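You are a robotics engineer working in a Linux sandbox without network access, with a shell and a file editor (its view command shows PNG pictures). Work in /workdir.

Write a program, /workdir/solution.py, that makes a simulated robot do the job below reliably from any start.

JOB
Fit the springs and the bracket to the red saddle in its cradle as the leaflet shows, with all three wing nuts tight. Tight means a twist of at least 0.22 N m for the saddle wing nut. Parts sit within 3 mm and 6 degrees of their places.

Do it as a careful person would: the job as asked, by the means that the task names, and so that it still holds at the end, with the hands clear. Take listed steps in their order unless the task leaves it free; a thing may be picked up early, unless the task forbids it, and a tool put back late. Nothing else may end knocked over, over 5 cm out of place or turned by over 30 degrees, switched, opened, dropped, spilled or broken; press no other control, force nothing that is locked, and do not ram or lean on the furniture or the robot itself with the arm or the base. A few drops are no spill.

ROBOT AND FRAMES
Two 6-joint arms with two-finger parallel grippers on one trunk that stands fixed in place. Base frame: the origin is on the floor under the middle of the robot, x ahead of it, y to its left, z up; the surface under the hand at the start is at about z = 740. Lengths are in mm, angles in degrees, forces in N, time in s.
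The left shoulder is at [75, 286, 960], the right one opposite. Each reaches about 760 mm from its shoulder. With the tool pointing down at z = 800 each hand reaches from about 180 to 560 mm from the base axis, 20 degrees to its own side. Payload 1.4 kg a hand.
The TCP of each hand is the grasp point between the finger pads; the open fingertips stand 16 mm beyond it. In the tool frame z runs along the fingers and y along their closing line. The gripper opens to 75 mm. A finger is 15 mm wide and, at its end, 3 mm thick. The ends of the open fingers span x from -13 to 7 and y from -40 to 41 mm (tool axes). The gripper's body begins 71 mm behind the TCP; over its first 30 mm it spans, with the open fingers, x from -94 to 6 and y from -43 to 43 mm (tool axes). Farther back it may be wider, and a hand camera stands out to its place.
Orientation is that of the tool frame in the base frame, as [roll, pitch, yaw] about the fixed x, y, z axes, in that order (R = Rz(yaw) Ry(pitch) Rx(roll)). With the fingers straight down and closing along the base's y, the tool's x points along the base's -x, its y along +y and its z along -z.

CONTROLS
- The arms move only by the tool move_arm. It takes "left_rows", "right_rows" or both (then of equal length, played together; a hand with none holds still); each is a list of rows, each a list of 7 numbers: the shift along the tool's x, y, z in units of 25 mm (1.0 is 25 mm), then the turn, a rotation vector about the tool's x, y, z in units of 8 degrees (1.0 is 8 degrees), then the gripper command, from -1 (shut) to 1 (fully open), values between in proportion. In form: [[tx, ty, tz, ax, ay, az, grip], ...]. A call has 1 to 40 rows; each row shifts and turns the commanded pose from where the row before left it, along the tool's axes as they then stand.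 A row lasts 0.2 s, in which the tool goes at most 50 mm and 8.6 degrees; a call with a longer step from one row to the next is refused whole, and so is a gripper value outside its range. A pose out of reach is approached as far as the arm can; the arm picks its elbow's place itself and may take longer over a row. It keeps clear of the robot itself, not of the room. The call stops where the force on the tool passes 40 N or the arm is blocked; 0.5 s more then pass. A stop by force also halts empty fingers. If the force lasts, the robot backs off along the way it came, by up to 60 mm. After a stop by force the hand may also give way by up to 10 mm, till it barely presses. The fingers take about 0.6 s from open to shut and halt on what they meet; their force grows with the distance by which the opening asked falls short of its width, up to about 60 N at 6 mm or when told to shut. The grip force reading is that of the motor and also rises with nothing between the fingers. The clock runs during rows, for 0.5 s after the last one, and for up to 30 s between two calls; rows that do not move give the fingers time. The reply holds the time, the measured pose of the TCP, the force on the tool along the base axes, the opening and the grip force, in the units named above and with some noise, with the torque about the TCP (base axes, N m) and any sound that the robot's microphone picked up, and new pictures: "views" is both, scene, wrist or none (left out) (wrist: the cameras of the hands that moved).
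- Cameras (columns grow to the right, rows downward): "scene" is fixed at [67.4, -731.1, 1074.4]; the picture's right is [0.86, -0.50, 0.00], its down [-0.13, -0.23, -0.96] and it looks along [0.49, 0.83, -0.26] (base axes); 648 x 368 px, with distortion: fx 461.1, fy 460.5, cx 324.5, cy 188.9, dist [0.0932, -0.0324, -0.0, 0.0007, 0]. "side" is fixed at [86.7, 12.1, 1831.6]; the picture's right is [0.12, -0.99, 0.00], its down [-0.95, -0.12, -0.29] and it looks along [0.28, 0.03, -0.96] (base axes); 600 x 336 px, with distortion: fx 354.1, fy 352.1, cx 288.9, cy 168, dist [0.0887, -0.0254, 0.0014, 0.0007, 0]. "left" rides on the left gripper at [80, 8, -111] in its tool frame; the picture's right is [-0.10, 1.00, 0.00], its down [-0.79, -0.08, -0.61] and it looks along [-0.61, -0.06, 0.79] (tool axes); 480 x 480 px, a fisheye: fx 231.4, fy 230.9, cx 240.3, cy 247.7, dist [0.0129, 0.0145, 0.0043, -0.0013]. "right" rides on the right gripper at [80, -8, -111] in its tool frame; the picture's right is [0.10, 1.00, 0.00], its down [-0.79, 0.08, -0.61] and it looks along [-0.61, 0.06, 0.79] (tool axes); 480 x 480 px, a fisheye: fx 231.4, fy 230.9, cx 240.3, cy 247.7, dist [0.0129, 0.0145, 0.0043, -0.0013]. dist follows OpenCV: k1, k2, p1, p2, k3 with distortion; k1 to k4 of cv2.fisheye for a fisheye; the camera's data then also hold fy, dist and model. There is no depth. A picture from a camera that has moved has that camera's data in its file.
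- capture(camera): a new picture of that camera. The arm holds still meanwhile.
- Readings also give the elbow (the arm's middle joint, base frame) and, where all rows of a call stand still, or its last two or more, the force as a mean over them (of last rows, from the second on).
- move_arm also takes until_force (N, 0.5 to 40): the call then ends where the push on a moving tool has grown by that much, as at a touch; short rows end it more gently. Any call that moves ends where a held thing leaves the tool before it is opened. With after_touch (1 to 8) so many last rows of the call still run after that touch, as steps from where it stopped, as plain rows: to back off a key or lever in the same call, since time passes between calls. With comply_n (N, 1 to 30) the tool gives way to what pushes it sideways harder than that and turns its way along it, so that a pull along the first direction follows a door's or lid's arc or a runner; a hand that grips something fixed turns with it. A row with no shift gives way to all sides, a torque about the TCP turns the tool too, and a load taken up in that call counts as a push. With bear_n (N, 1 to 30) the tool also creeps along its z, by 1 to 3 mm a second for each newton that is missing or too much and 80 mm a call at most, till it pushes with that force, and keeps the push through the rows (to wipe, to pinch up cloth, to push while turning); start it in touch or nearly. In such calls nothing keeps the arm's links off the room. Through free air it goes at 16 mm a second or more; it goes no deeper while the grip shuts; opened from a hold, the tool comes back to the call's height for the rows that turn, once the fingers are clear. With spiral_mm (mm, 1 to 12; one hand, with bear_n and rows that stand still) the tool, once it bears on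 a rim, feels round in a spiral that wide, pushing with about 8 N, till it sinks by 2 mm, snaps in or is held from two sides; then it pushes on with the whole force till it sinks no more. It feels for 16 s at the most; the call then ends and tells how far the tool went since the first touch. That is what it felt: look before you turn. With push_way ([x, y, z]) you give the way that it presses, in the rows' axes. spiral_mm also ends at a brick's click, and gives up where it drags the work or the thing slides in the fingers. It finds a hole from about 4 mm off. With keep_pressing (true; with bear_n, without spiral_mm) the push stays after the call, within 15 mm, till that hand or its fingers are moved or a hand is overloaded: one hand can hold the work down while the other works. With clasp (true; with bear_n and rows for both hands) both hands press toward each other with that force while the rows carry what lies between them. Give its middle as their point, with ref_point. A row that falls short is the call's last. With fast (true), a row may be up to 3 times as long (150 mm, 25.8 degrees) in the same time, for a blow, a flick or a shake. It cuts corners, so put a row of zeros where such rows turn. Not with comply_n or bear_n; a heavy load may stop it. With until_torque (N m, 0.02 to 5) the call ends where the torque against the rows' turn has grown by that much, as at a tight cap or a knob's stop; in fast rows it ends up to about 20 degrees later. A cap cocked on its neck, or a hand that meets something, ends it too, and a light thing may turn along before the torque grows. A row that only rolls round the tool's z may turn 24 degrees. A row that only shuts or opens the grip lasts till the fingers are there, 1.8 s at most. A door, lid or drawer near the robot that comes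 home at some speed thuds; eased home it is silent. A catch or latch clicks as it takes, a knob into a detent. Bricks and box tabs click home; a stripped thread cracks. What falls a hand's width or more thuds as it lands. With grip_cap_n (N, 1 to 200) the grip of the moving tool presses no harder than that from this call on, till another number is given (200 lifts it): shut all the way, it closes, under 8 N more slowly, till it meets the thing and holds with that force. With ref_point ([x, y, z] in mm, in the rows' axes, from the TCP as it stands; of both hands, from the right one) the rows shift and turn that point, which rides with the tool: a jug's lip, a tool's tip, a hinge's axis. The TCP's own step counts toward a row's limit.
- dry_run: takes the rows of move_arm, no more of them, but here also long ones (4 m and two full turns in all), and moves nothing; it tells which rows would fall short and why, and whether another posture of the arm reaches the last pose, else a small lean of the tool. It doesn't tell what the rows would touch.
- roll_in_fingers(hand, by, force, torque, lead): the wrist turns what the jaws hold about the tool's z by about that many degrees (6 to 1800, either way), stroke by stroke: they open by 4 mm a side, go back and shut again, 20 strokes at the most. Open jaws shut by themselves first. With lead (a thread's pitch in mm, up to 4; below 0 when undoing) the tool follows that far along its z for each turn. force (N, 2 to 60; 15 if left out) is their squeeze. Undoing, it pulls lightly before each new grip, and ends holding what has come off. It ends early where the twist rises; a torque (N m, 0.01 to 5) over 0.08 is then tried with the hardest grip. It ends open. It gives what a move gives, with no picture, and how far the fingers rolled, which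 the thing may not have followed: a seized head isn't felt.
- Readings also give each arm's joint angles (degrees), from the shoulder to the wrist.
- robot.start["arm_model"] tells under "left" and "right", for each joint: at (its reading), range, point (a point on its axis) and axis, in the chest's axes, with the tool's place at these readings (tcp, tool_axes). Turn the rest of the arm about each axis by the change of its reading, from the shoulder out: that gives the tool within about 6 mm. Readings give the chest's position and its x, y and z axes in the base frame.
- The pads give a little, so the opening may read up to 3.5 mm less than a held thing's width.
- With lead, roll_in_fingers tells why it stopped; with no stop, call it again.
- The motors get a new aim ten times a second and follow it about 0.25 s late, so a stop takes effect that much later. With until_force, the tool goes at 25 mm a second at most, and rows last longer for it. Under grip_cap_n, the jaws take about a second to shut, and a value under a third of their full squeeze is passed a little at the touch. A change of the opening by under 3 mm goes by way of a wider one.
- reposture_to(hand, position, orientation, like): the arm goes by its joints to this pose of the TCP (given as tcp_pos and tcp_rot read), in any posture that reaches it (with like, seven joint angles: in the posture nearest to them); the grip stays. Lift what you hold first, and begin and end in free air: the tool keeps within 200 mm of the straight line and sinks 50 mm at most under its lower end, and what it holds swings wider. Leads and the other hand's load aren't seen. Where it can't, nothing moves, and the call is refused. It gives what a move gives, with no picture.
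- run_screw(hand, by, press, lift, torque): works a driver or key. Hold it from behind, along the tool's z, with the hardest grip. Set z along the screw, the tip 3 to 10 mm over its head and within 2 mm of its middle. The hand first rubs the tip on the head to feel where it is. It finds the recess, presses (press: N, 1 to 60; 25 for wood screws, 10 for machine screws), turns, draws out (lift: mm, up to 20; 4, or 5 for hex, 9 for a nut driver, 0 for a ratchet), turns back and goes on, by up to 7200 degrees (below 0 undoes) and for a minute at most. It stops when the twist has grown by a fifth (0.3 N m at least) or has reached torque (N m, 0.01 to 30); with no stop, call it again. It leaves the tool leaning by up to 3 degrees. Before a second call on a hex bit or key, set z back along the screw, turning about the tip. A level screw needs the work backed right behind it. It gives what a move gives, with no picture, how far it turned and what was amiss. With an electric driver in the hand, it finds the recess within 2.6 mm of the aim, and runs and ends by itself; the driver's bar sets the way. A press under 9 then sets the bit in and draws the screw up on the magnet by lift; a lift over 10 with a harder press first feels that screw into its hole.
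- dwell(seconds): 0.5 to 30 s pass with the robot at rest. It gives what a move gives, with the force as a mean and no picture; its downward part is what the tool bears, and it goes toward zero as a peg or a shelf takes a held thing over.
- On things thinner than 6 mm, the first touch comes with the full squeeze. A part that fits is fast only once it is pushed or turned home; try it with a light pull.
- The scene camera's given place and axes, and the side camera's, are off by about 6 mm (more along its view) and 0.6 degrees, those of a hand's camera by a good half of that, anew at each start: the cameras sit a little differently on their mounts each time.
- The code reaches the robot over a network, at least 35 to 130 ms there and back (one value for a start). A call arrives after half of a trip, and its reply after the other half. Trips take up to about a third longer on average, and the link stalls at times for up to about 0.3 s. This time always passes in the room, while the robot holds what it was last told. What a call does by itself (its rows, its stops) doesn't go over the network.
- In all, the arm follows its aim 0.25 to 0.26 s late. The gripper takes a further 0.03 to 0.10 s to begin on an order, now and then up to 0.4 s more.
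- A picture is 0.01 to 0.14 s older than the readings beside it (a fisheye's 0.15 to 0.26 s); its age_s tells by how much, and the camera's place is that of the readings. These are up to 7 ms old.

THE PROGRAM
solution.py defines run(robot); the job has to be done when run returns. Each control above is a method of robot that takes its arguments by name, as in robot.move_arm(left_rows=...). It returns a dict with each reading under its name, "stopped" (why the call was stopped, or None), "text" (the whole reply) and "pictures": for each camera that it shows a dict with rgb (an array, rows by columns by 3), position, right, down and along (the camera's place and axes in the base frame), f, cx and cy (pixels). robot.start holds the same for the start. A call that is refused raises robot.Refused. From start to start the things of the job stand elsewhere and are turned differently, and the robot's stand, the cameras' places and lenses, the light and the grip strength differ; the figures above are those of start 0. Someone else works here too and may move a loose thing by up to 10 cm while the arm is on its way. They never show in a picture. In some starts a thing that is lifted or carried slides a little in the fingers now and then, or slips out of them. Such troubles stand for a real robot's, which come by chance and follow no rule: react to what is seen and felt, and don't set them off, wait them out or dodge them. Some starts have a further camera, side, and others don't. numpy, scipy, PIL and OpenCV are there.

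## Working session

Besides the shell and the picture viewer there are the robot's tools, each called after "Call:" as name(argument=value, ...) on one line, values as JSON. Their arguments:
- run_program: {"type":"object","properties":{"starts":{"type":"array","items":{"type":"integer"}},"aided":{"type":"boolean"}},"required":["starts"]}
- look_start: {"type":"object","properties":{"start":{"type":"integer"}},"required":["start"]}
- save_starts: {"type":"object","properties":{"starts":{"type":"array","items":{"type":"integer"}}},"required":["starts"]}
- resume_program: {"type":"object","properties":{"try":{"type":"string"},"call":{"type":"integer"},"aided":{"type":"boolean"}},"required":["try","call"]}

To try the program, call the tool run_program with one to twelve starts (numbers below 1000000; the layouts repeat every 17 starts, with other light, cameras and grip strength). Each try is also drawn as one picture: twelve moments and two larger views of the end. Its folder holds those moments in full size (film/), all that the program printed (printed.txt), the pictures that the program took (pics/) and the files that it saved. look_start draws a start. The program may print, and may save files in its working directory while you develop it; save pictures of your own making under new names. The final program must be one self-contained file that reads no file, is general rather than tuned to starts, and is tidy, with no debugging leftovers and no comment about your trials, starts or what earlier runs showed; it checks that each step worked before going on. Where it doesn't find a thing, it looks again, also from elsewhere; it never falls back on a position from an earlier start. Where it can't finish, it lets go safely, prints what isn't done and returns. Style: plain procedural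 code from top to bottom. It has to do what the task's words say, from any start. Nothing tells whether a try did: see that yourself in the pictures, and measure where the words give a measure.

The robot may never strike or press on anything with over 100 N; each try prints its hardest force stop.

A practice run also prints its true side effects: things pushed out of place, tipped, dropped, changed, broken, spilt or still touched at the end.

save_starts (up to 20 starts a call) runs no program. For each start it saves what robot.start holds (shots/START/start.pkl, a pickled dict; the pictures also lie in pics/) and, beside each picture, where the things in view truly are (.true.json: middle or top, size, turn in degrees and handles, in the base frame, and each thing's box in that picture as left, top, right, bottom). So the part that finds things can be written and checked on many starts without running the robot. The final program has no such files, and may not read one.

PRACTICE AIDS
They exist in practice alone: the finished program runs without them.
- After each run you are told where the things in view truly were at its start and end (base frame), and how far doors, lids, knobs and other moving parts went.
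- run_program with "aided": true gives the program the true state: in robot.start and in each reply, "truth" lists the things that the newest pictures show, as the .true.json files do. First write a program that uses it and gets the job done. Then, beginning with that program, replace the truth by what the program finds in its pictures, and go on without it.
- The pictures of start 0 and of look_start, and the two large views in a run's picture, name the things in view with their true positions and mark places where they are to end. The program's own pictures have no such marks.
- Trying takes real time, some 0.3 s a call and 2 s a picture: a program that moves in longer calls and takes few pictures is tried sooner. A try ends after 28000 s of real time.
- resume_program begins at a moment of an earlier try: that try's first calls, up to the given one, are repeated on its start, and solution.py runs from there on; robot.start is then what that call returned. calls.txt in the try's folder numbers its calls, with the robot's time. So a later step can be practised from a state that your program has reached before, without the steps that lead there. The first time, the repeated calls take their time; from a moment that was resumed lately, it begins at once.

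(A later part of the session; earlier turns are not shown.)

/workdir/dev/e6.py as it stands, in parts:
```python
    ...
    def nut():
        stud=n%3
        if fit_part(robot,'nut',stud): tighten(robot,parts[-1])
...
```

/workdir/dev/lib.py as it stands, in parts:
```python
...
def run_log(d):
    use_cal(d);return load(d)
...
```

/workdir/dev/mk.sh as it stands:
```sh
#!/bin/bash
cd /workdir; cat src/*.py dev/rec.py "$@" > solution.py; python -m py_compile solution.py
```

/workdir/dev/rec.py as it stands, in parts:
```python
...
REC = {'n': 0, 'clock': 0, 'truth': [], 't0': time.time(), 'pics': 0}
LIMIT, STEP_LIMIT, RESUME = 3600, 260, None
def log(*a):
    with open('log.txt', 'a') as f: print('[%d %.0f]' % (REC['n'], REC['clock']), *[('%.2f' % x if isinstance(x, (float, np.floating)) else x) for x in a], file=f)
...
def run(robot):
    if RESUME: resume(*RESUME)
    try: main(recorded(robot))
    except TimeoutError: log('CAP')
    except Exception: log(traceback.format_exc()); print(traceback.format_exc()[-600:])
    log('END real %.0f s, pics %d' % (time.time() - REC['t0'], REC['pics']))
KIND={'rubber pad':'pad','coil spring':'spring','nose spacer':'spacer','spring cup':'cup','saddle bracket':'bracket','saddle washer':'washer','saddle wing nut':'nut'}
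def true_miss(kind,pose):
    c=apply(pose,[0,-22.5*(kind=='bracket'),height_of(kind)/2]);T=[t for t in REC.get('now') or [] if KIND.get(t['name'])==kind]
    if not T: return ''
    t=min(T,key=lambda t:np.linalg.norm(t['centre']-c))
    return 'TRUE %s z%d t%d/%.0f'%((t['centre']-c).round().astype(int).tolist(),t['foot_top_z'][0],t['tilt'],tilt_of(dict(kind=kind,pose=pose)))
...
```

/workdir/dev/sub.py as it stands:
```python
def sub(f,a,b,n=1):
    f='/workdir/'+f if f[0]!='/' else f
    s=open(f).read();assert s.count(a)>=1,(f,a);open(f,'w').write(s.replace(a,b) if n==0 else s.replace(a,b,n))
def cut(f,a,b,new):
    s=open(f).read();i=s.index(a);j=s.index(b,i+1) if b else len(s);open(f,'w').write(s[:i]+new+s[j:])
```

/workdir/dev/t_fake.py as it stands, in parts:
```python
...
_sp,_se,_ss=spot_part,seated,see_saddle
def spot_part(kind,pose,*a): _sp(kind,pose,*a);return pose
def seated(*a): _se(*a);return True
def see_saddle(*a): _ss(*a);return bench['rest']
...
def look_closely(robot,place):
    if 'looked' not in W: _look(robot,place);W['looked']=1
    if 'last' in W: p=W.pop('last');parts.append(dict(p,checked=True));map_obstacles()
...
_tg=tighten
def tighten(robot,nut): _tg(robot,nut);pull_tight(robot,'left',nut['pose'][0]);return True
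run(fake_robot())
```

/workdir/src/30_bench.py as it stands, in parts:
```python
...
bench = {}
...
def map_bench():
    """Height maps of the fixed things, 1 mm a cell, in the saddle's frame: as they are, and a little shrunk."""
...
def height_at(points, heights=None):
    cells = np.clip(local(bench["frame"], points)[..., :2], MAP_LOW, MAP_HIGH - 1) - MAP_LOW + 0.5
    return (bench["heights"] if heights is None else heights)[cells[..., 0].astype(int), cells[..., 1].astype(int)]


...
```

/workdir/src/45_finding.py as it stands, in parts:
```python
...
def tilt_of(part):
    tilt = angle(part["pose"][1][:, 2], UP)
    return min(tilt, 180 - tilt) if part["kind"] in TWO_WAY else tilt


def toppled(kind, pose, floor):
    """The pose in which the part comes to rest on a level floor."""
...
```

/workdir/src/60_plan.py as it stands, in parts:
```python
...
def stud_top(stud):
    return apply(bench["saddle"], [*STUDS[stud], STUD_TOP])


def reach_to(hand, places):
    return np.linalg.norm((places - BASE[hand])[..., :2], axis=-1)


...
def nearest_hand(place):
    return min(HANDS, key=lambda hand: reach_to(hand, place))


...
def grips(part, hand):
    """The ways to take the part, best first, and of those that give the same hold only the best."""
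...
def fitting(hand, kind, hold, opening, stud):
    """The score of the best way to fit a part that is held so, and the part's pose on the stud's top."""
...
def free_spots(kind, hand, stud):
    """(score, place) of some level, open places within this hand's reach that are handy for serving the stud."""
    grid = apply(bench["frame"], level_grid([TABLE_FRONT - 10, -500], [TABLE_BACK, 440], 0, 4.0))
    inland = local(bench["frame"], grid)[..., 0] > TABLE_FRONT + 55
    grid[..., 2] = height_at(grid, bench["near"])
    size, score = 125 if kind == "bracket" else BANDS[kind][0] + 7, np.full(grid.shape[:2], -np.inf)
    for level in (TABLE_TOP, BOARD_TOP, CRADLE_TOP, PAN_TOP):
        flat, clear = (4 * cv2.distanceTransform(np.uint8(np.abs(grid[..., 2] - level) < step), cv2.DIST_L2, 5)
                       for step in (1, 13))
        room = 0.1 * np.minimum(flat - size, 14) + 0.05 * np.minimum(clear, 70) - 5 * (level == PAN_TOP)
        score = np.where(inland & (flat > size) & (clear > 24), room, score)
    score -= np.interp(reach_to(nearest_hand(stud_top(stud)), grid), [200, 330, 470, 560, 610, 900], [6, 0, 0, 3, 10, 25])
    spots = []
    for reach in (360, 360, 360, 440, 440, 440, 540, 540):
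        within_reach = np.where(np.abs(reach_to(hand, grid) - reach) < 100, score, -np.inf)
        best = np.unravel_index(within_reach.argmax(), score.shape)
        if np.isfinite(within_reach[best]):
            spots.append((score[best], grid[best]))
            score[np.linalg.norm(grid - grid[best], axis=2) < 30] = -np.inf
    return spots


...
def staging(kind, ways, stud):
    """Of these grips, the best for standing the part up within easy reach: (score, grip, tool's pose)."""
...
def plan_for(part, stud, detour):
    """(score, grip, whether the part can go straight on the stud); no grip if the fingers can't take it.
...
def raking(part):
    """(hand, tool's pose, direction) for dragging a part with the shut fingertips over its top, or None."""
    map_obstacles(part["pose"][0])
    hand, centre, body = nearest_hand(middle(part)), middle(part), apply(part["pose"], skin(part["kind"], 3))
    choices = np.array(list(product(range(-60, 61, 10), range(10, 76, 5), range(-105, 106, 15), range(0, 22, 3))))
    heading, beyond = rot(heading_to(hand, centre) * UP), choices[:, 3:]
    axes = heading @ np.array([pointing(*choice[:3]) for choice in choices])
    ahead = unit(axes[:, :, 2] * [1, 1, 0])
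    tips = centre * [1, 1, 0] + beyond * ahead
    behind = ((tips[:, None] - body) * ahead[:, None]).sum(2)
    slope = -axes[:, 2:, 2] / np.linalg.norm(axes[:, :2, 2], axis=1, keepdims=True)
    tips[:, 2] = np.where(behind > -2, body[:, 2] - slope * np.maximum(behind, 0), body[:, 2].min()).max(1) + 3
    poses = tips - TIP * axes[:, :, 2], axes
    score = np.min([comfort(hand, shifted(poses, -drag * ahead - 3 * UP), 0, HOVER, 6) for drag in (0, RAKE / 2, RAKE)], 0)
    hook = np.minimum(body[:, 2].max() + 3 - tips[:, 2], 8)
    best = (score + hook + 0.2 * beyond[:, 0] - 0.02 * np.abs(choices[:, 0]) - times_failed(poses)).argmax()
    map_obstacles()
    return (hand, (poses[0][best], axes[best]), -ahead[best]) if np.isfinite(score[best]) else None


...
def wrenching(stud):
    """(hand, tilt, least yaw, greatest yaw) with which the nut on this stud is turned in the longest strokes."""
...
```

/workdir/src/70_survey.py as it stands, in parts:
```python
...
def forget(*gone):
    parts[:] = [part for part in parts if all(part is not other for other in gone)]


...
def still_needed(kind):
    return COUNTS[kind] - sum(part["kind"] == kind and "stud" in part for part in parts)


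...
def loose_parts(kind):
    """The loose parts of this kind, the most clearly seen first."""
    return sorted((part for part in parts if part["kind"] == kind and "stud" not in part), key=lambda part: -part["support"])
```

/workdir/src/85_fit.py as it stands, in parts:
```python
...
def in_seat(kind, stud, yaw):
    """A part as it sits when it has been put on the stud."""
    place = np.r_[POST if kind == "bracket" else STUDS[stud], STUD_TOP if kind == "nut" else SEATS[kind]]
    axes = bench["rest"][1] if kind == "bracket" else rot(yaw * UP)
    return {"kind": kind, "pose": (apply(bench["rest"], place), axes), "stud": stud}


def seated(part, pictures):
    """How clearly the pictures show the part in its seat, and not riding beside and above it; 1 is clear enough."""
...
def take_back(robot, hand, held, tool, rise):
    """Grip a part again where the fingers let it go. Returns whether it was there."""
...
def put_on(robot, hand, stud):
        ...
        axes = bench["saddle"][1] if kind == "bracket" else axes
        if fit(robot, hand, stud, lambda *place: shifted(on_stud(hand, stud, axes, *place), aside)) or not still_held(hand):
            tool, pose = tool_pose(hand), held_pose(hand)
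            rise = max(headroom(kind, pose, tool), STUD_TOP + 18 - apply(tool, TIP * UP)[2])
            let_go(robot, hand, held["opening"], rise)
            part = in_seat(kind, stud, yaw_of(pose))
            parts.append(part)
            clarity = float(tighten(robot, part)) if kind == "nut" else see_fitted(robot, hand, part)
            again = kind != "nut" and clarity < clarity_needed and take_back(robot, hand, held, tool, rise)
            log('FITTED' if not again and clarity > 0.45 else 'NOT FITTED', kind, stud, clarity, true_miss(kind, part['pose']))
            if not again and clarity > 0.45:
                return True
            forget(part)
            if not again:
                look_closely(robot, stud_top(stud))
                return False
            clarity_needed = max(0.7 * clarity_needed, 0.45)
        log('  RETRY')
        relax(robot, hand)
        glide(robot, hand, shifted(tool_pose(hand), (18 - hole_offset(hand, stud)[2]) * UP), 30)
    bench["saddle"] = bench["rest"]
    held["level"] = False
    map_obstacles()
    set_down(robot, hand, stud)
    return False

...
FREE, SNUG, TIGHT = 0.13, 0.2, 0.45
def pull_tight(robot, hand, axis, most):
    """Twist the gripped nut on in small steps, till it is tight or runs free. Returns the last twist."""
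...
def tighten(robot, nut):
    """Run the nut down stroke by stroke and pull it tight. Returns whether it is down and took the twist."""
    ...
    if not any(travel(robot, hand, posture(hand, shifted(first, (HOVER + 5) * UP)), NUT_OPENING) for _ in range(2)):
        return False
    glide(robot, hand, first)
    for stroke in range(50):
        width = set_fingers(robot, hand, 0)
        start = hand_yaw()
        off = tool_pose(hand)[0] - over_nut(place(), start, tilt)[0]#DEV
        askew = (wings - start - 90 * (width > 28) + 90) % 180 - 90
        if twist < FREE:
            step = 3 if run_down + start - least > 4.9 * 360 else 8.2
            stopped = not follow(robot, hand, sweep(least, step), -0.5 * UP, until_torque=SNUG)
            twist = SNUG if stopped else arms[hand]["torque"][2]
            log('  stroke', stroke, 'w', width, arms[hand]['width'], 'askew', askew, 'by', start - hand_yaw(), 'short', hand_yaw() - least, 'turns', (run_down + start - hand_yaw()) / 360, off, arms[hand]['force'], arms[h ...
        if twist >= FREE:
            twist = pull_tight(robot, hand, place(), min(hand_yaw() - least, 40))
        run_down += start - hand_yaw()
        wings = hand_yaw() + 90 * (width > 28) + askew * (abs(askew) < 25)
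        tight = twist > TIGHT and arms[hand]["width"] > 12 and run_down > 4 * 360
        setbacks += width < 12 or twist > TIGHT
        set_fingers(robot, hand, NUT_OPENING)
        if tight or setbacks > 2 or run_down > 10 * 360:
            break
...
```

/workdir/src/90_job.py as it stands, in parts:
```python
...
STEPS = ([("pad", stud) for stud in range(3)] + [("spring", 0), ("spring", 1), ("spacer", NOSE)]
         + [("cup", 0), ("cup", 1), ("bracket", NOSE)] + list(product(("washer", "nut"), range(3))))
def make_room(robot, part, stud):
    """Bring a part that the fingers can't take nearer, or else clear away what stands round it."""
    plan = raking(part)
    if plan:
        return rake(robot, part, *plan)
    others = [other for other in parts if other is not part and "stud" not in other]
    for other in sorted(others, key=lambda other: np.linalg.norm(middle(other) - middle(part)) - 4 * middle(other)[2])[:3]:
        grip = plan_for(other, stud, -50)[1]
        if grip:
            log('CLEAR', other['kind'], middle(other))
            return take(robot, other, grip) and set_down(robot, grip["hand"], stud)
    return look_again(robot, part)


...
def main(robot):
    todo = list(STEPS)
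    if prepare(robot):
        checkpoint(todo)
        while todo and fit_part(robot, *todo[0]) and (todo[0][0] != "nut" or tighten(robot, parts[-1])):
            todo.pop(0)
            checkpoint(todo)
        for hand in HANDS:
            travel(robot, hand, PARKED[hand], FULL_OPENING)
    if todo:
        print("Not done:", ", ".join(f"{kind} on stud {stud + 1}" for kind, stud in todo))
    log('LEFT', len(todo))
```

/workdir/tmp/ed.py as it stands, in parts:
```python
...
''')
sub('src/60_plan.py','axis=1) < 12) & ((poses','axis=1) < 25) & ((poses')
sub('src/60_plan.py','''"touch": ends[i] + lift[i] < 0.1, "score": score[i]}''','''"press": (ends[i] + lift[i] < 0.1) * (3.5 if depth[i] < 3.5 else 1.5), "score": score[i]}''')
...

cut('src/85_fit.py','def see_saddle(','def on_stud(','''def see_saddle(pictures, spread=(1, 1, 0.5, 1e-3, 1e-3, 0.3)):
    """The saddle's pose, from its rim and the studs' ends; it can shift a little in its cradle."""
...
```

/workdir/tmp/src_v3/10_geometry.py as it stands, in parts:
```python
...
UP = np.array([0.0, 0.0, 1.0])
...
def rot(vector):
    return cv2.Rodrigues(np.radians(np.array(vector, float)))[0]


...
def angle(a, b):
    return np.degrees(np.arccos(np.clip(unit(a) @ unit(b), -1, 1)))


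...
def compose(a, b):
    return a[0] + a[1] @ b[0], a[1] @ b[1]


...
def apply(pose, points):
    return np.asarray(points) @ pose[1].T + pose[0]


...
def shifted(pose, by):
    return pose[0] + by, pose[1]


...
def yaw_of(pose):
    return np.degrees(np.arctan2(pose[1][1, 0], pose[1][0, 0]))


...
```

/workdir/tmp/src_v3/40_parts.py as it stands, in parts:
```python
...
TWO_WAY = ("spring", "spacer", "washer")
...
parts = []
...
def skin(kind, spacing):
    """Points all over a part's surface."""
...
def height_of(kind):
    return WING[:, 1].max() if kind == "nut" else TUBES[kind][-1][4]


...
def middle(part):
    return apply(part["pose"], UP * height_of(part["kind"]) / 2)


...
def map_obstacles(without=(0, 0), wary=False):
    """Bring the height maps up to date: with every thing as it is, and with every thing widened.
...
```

```bash
cd /workdir; cat > tmp/u.py <<'E'
import sys;sys.path.insert(0,'dev')
from sub import sub,cut
F='src/85_fit.py'
sub(F,'        if twist < FREE:\n            step','        if twist < SNUG:\n            step')
sub(F,'if twist >= FREE:','if twist >= SNUG:')
cut(F,'            again = kind != "nut"',"        log('  RETRY')",'''            log('FITTED' if clarity > clarity_needed else 'NOT FITTED', kind, stud, clarity, true_miss(kind, part['pose']))
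            again = kind != "nut" and clarity < clarity_needed and take_back(robot, hand, held, tool, rise)
            clarity_needed *= 0.72
            if not again and clarity > clarity_needed:
                return True
            forget(part)
            if not again:
                look_closely(robot, stud_top(stud))
                return False
''')
sub('src/90_job.py',' and (todo[0][0] != "nut" or tighten(robot, parts[-1]))','')
sub('dev/t_fake.py',"pull_tight(robot,'left',nut['pose'][0])","pull_tight(robot,'left',nut['pose'][0],3)")
sub('dev/t_fake.py',"def seated(*a): _se(*a);return True","def seated(*a): _se(*a);return 1.5")
sub('dev/rec.py',"3600, 260, None","7600, 330, None")
E
python tmp/u.py; cat > dev/t_plan.py <<'E'
# the whole job's planning on the parts that earlier runs found, with parts moved as planned
import sys;sys.path.insert(0,'dev')
from lib import *
import lib
R=[r for r in sorted(os.listdir('runs')) if r[:3] in('013','014')]
A=sys.argv[1:]
for d in (R[int(A[0])::2] if A[0] in '01' else A):
    L=run_log(d);S=[e for e in L if e['kind']=='state'];del L
    if not S: continue
    parts[:]=[p for p in S[0]['parts'] if p['support']>.3];bench.update(S[0]['bench']);map_bench();map_obstacles();out=[];t0=time.time();n=0
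    def move(part,grip,stud):
        forget(part);map_obstacles();sc,_,tool=staging(part['kind'],[grip],stud)
        if tool is None: out.append('NOSPOT');tool=grip['tool']
        pose=compose(tool,grip['hold']);c=apply(pose,height_of(part['kind'])/2*UP);z=height_at(c)
        parts.append(dict(part,pose=toppled(part['kind'],pose,z),support=1));map_obstacles()
        if part['kind'] in TWO_WAY and parts[-1]['pose'][1][2,2]<0: parts[-1]['pose']=compose(parts[-1]['pose'],(height_of(part['kind'])*UP,rot([180,0,0])))
        return '%s%d'%({740:'T',749:'B',752:'C',758:'P'}.get(z,'?'),reach_to(nearest_hand(stud_top(stud)),c))+('t%d'%tilt_of(parts[-1]) if tilt_of(parts[-1])>1 else '')+'w'*(grip['width']<5)
    for kind,stud in STEPS:
        detour=8.5;o=''
        for a in range(7):
            if not loose_parts(kind): o+=' none';break
            sc,grip,direct,part=max([(*plan_for(p,stud,detour),p) for p in loose_parts(kind)[:still_needed(kind)]],key=lambda p:p[0])
            if grip is None:
                r=raking(part)
                if r: part['pose']=shifted(part['pose'],45*r[2]);map_obstacles();o+=' rake'
                else: o+=' STUCK%s t%d'%(middle(part).round(),tilt_of(part));break
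            elif direct: break
            else: o+=' '+move(part,grip,stud);detour+=6;n+=1
        else: o+=' LIVELOCK'
        if loose_parts(kind): forget(part)
        parts.append(in_seat(kind,stud,0));map_obstacles()
        if kind=='nut' and not wrenching(stud): o+=' NOWRENCH'
        if o: out.append('%s%d:%s'%(kind[:3],stud,o))
    print(d[4:],'L%d'%(int(d[9:])%17),n,'%.0fs'%(time.time()-t0),'; '.join(out),flush=True)
E
export OMP_NUM_THREADS=1 OPENBLAS_NUM_THREADS=1; (timeout 560 python dev/t_plan.py 0 > tmp/plan0.txt 2>&1 &  timeout 560 python dev/t_plan.py 1 > tmp/plan1.txt 2>&1; wait); sort tmp/plan?.txt | cut -c1-260
```

```text
                                                                                                                                                                     ~~~^^~~~~~~~~~~~~~~~~
                                                                                                                                                                     ~~~^^~~~~~~~~~~~~~~~~
                 ~~~~^^^^^^^^^^^^^^^^
                 ~~~~^^^^^^^^^^^^^^^^
    else: o+=' '+move(part,grip,stud);detour+=6;n+=1
    else: o+=' '+move(part,grip,stud);detour+=6;n+=1
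    return '%s%d'%({740:'T',749:'B',752:'C',758:'P'}.get(z,'?'),reach_to(nearest_hand(stud_top(stud)),c))+('t%d'%tilt_of(parts[-1]) if tilt_of(parts[-1])>1 else '')+'w'*(grip['width']<5)
    return '%s%d'%({740:'T',749:'B',752:'C',758:'P'}.get(z,'?'),reach_to(nearest_hand(stud_top(stud)),c))+('t%d'%tilt_of(parts[-1]) if tilt_of(parts[-1])>1 else '')+'w'*(grip['width']<5)
  File "/workdir/dev/t_plan.py", line 17, in move
  File "/workdir/dev/t_plan.py", line 17, in move
  File "/workdir/dev/t_plan.py", line 28, in <module>
  File "/workdir/dev/t_plan.py", line 28, in <module>
Traceback (most recent call last):
Traceback (most recent call last):
TypeError: can't multiply sequence by non-int of type 'numpy.bool'
TypeError: can't multiply sequence by non-int of type 'numpy.bool'
```

```bash
cd /workdir; sed -i "s/'w'\*(grip\['width'\]<5)/'w'*int(grip['width']<5)/" dev/t_plan.py; export OMP_NUM_THREADS=1 OPENBLAS_NUM_THREADS=1; (timeout 560 python dev/t_plan.py 0 > tmp/plan0.txt 2>&1 &  timeout 560 python dev/t_plan.py 1 > tmp/plan1.txt 2>&1; wait); sort tmp/plan?.txt | cut -c1-260
```

```text
start204 L0 9 43s pad2: B467; spr0: B468; spr1: B468; spa2: T348; cup1: B467; bra2: none; was0: B469; was1: B469; was2: none; nut0: B469; nut1: B469
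start206 L2 8 53s spr0: B557; spr1: B557; spa2: B365; cup1: B557; bra2: T798; was0: T469; nut0: T469; nut2: B340
start208 L4 8 51s pad1: B490; spr0: B490; spr1: B490; was0: B488; was2: B488; nut0: B488; nut1: B488; nut2: T340
start209 L5 7 45s spr1: T331; spa2: B469; cup1: B468; was0: B466; was2: B466; nut1: B466; nut2: B466
start210 L6 9 55s pad0: B469; pad1: B469; pad2: B469; spr1: B469; cup1: B469; was0: B467; was2: B467; nut1: T341; nut2: B467w
start213 L9 7 47s pad0: B478; pad1: B478; spr0: B478; spa2: B478; cup0: B478; cup1: none; was1: B489; nut2: B483w
start217 L13 6 53s pad1: T333; pad2: C480; spr0: C458; spr1: C480; was1: T471; nut1: B512
start218 L14 8 49s pad1: B492; pad2: B492; spr0: B492; spr1: B492; cup0: B492; cup1: B492; was2: B469; nut2: B469
start219 L15 5 47s pad2: rake; spr1: B447; cup0: B447; cup1: B447; nut1: B468; nut2: T340
start220 L16 7 61s pad1: B495; spr0: B495; spr1: B495; spa2: T443; cup0: B495; was0: C446; nut1: B484
start222 L1 8 49s pad2: C484; spr1: C484; spa2: C484; cup0: C463; was1: T457; nut0: T457; nut1: B516; nut2: T472w
start223 L2 6 37s spr0: B560; spa2: B368; cup1: B560; bra2: none; was0: T467; nut0: T467; nut2: B340
start224 L3 11 44s pad2: B443; spr0: B443; spr1: B443; cup0: B443; cup1: B443; was1: B458; was2: B458; nut0: B467; nut1: B467; nut2: T369t100 T369
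start226 L5 7 43s spr1: T330; spa2: B467; cup1: B466; was0: B468; was2: B468; nut1: B468; nut2: B468
start227 L6 9 49s pad0: B467; pad1: B467; pad2: B467; spr1: B468; cup1: B467; was0: B468; was2: B468; nut1: T341; nut2: B468w
start228 L7 6 46s pad1: B473; spr0: B473; spr1: B393; spa2: B473; nut1: B471; nut2: B467
start229 L8 8 40s pad2: STUCK[739. -83. 746.] t0; spr0: B501; spr1: B448; spa2: B448; was2: B467; nut0: B467; nut1: B467; nut2: B466t118 T349
start230 L9 6 42s pad0: B480; spr1: B480; cup0: B480; cup1: T330; was1: B491; nut2: B485w
start232 L11 10 48s pad1: B467; pad2: B467; spr0: T331; spr1: B467; cup0: B467; cup1: B467; was1: B467; nut0: B466; nut1: B466; nut2: B467
start233 L12 3 34s pad2: rake B407; spr1: C497; was0: T523
start236 L15 7 41s pad2: rake B450; spr1: B450; cup0: B450; cup1: B450; was2: B464; nut1: B468; nut2: T341
```

```bash
cd /workdir; export OMP_NUM_THREADS=1 OPENBLAS_NUM_THREADS=1; cat > tmp/u.py <<'E'
import sys;sys.path.insert(0,'dev')
from lib import *
for d in ('013_start206','014_start229'):
    L=run_log(d);S=[e for e in L if e['kind']=='state'];del L
    parts[:]=[p for p in S[0]['parts'] if p['kind']=='bracket'];bench.update(S[0]['bench']);map_bench();part=parts[0]
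    parts.extend(in_seat(k,s,0) for k,s in STEPS[:8]);map_obstacles(part['pose'][0])
    print(part['pose'][0],yaw_of(part['pose']),bench['saddle'][0],yaw_of(bench['saddle']),reach_to('left',stud_top(2)))
    G=grips(part,'left');map_obstacles(stud_top(2));out=[]
    for g in G:
        f=fitting('left','bracket',g['hold'],g['opening'],2)[0]
        if np.isfinite(f): out.append((g['score']+f,g['score'],f,angle(g['tool'][1][:,2],-UP)))
    print(len(G),np.array(sorted(out)[::-1][:5]));r=plan_for(part,2,8.5);print(r[0],r[2],r[1]['score'],angle(r[1]['tool'][1][:,2],-UP))
E
python tmp/u.py; (timeout 400 python dev/t_fake.py 007_start38 | tail -5; grep -v "^\[[0-9 ]*\]  " tmp/log.txt | cut -c1-110 | tail -14)
```

```text
[593.18 419.59 740.  ] -83.9560145744218 [513.66  92.2   -0.  ] 0.4864433947550552 562.6014564341675
1866 []
-8.355199479214205 False 10.399966015518828 25.00000000024577
[575.32 501.09 740.  ] 92.34376880321271 [466.32 190.73  -0.  ] 0.024428569443240237 468.31748795216475
2420 [[15.02 10.48  4.54 20.  ]
 [14.95 10.39  4.56 20.  ]
 [14.94 10.54  4.4  20.  ]
 [14.86 10.5   4.36 22.5 ]
 [14.86 10.5   4.36 22.5 ]]
15.020211485442 True 10.479814719660066 20.00000000031485
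[738 0] TIGHTEN 1 ('left', 15, -97.86527660389388, 82.13472339610612)
[833 0] NOT TIGHT 
[837 0] NOT FITTED nut 1 1.00 
[837 0] PLAN nut 2 [358.2   -9.51 751.89] tilt 13.69 right grip 8.53 lean 15.00 w 17.00 False 9.74
[837 0] LOOK [358.2   -9.51 751.89]
[848 0] PLAN nut 2 [358.2   -9.51 751.89] tilt 13.69 left grip 8.42 lean 5.00 w 17.00 False 10.25
[860 0] SET DOWN nut [342.2  473.41 755.71] [25.59 45.73 96.89 47.46 -4.48 25.37]
[866 0] PLAN nut 2 [342.98 472.47 751.5 ] tilt 0.00 left grip 10.37 lean 15.00 w 17.00 True 14.89
[877 0] PUT ON nut 2 4.56 [-29.52  48.28  68.27  54.62  -9.76 -38.49]
[893 0] TIGHTEN 2 ('left', 20, -64.86278434912434, 25.13721565087566)
[1057 0] NOT TIGHT 
[1061 0] NOT FITTED nut 2 1.00 
[1064 0] LEFT 0
[1064 0] END real 108 s, pics 92
```

```bash
cd /workdir; tail -c 600 runs/012_start114/log.txt; cat runs/012_start114/printed.txt | tail -3; free -m; python - <<'E'
import sys;sys.path.insert(0,'dev')
from sub import sub
sub('src/85_fit.py',"'FITTED' if clarity > clarity_needed","'FITTED' if clarity >= clarity_needed")
sub('src/60_plan.py','''    score -= np.interp(reach_to(nearest_hand(stud_top(stud)), grid), [''','''    server = hand if kind == "bracket" else nearest_hand(stud_top(stud))
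    score -= np.interp(reach_to(server, grid), [''')
sub('dev/rec.py',"pics %d' % (time.time() - REC['t0'], REC['pics']))","pics %d, cpu %d s, mem %d MB' % (time.time() - REC['t0'], REC['pics'], time.process_time(), __import__('resource').getrusage(0).ru_maxrss / 1000))")
E
export OMP_NUM_THREADS=1 OPENBLAS_NUM_THREADS=1; python dev/t_plan.py 013_start206; df -h /workdir | tail -1; dev/mk.sh
```

```text
held pad w 28.80 sup 0.89 [ 0.08 -0.01 -0.15] [-0.01 -0.09  0.  ] TRUE [-6, -4, -1] z828 t16/16
[1044 1784]   saddle [-0.27 -0.46 -0.02] 2.53 0.39 stud [0.22 0.1  0.15] 0.59 z 1.28
[1049 1790]   landed [-4.38 -2.2  -2.26] [-0.7 -0.3  0.6]
[1050 1792]   slid [ 8.13 -0.32  2.8 ] [-1.4 -0.9  0. ]
[1051 1795]   level [ 1.47  1.03 -2.07] dz -0.07 [-0.6  1.3  0.2]
[1051 1795]   RETRY
[1052 1797] SET DOWN pad [ 502.24 -203.91  767.85] [ 15.61  33.33 124.69 -23.09  10.43  10.65]
[1055 1806]   set [ 516.2  -201.7   753.14] 0.97 [ 0.7 -0.3  0.5]
[1061 1817] LEFT 15
[1061 1817] END real 2323 s, pics 176
Not done: pad on stud 1, pad on stud 2, pad on stud 3, spring on stud 1, spring on stud 2, spacer on stud 3, cup on stud 1, cup on stud 2, bracket on stud 3, washer on stud 1, washer on stud 2, washer on stud 3, nut on stud 1, nut on stud 2, nut on stud 3
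               total        used        free      shared  buff/cache   available
Mem:            3984         366        3058          13         798        3617
Swap:              0           0           0
start206 L2 8 56s spr0: B557; spr1: B557; spa2: B365; cup1: B557; bra2: T834; was0: T469; nut0: T469; nut2: B340
/dev/vda        252G  8.5G   73G  11% /
```

```bash
cd /workdir; python - <<'E'
import sys;sys.path.insert(0,'dev')
from sub import sub
sub('src/60_plan.py',"behind = ((tips[:, None] - body) * ahead[:, None]).sum(2)","behind = (tips * ahead).sum(1, keepdims=True) - ahead @ body.T")
sub('src/60_plan.py','''apply(part["pose"], skin(part["kind"], 3))
    choices''','''apply(part["pose"], skin(part["kind"], 6))
    choices''')
sub('src/90_job.py','plan = raking(part)','plan = part["kind"] != "bracket" and raking(part)')
E
export OMP_NUM_THREADS=1 OPENBLAS_NUM_THREADS=1; python dev/t_plan.py 014_start233; dev/mk.sh
```

```text
start233 L12 3 32s pad2: rake B407; spr1: C497; was0: T523
```

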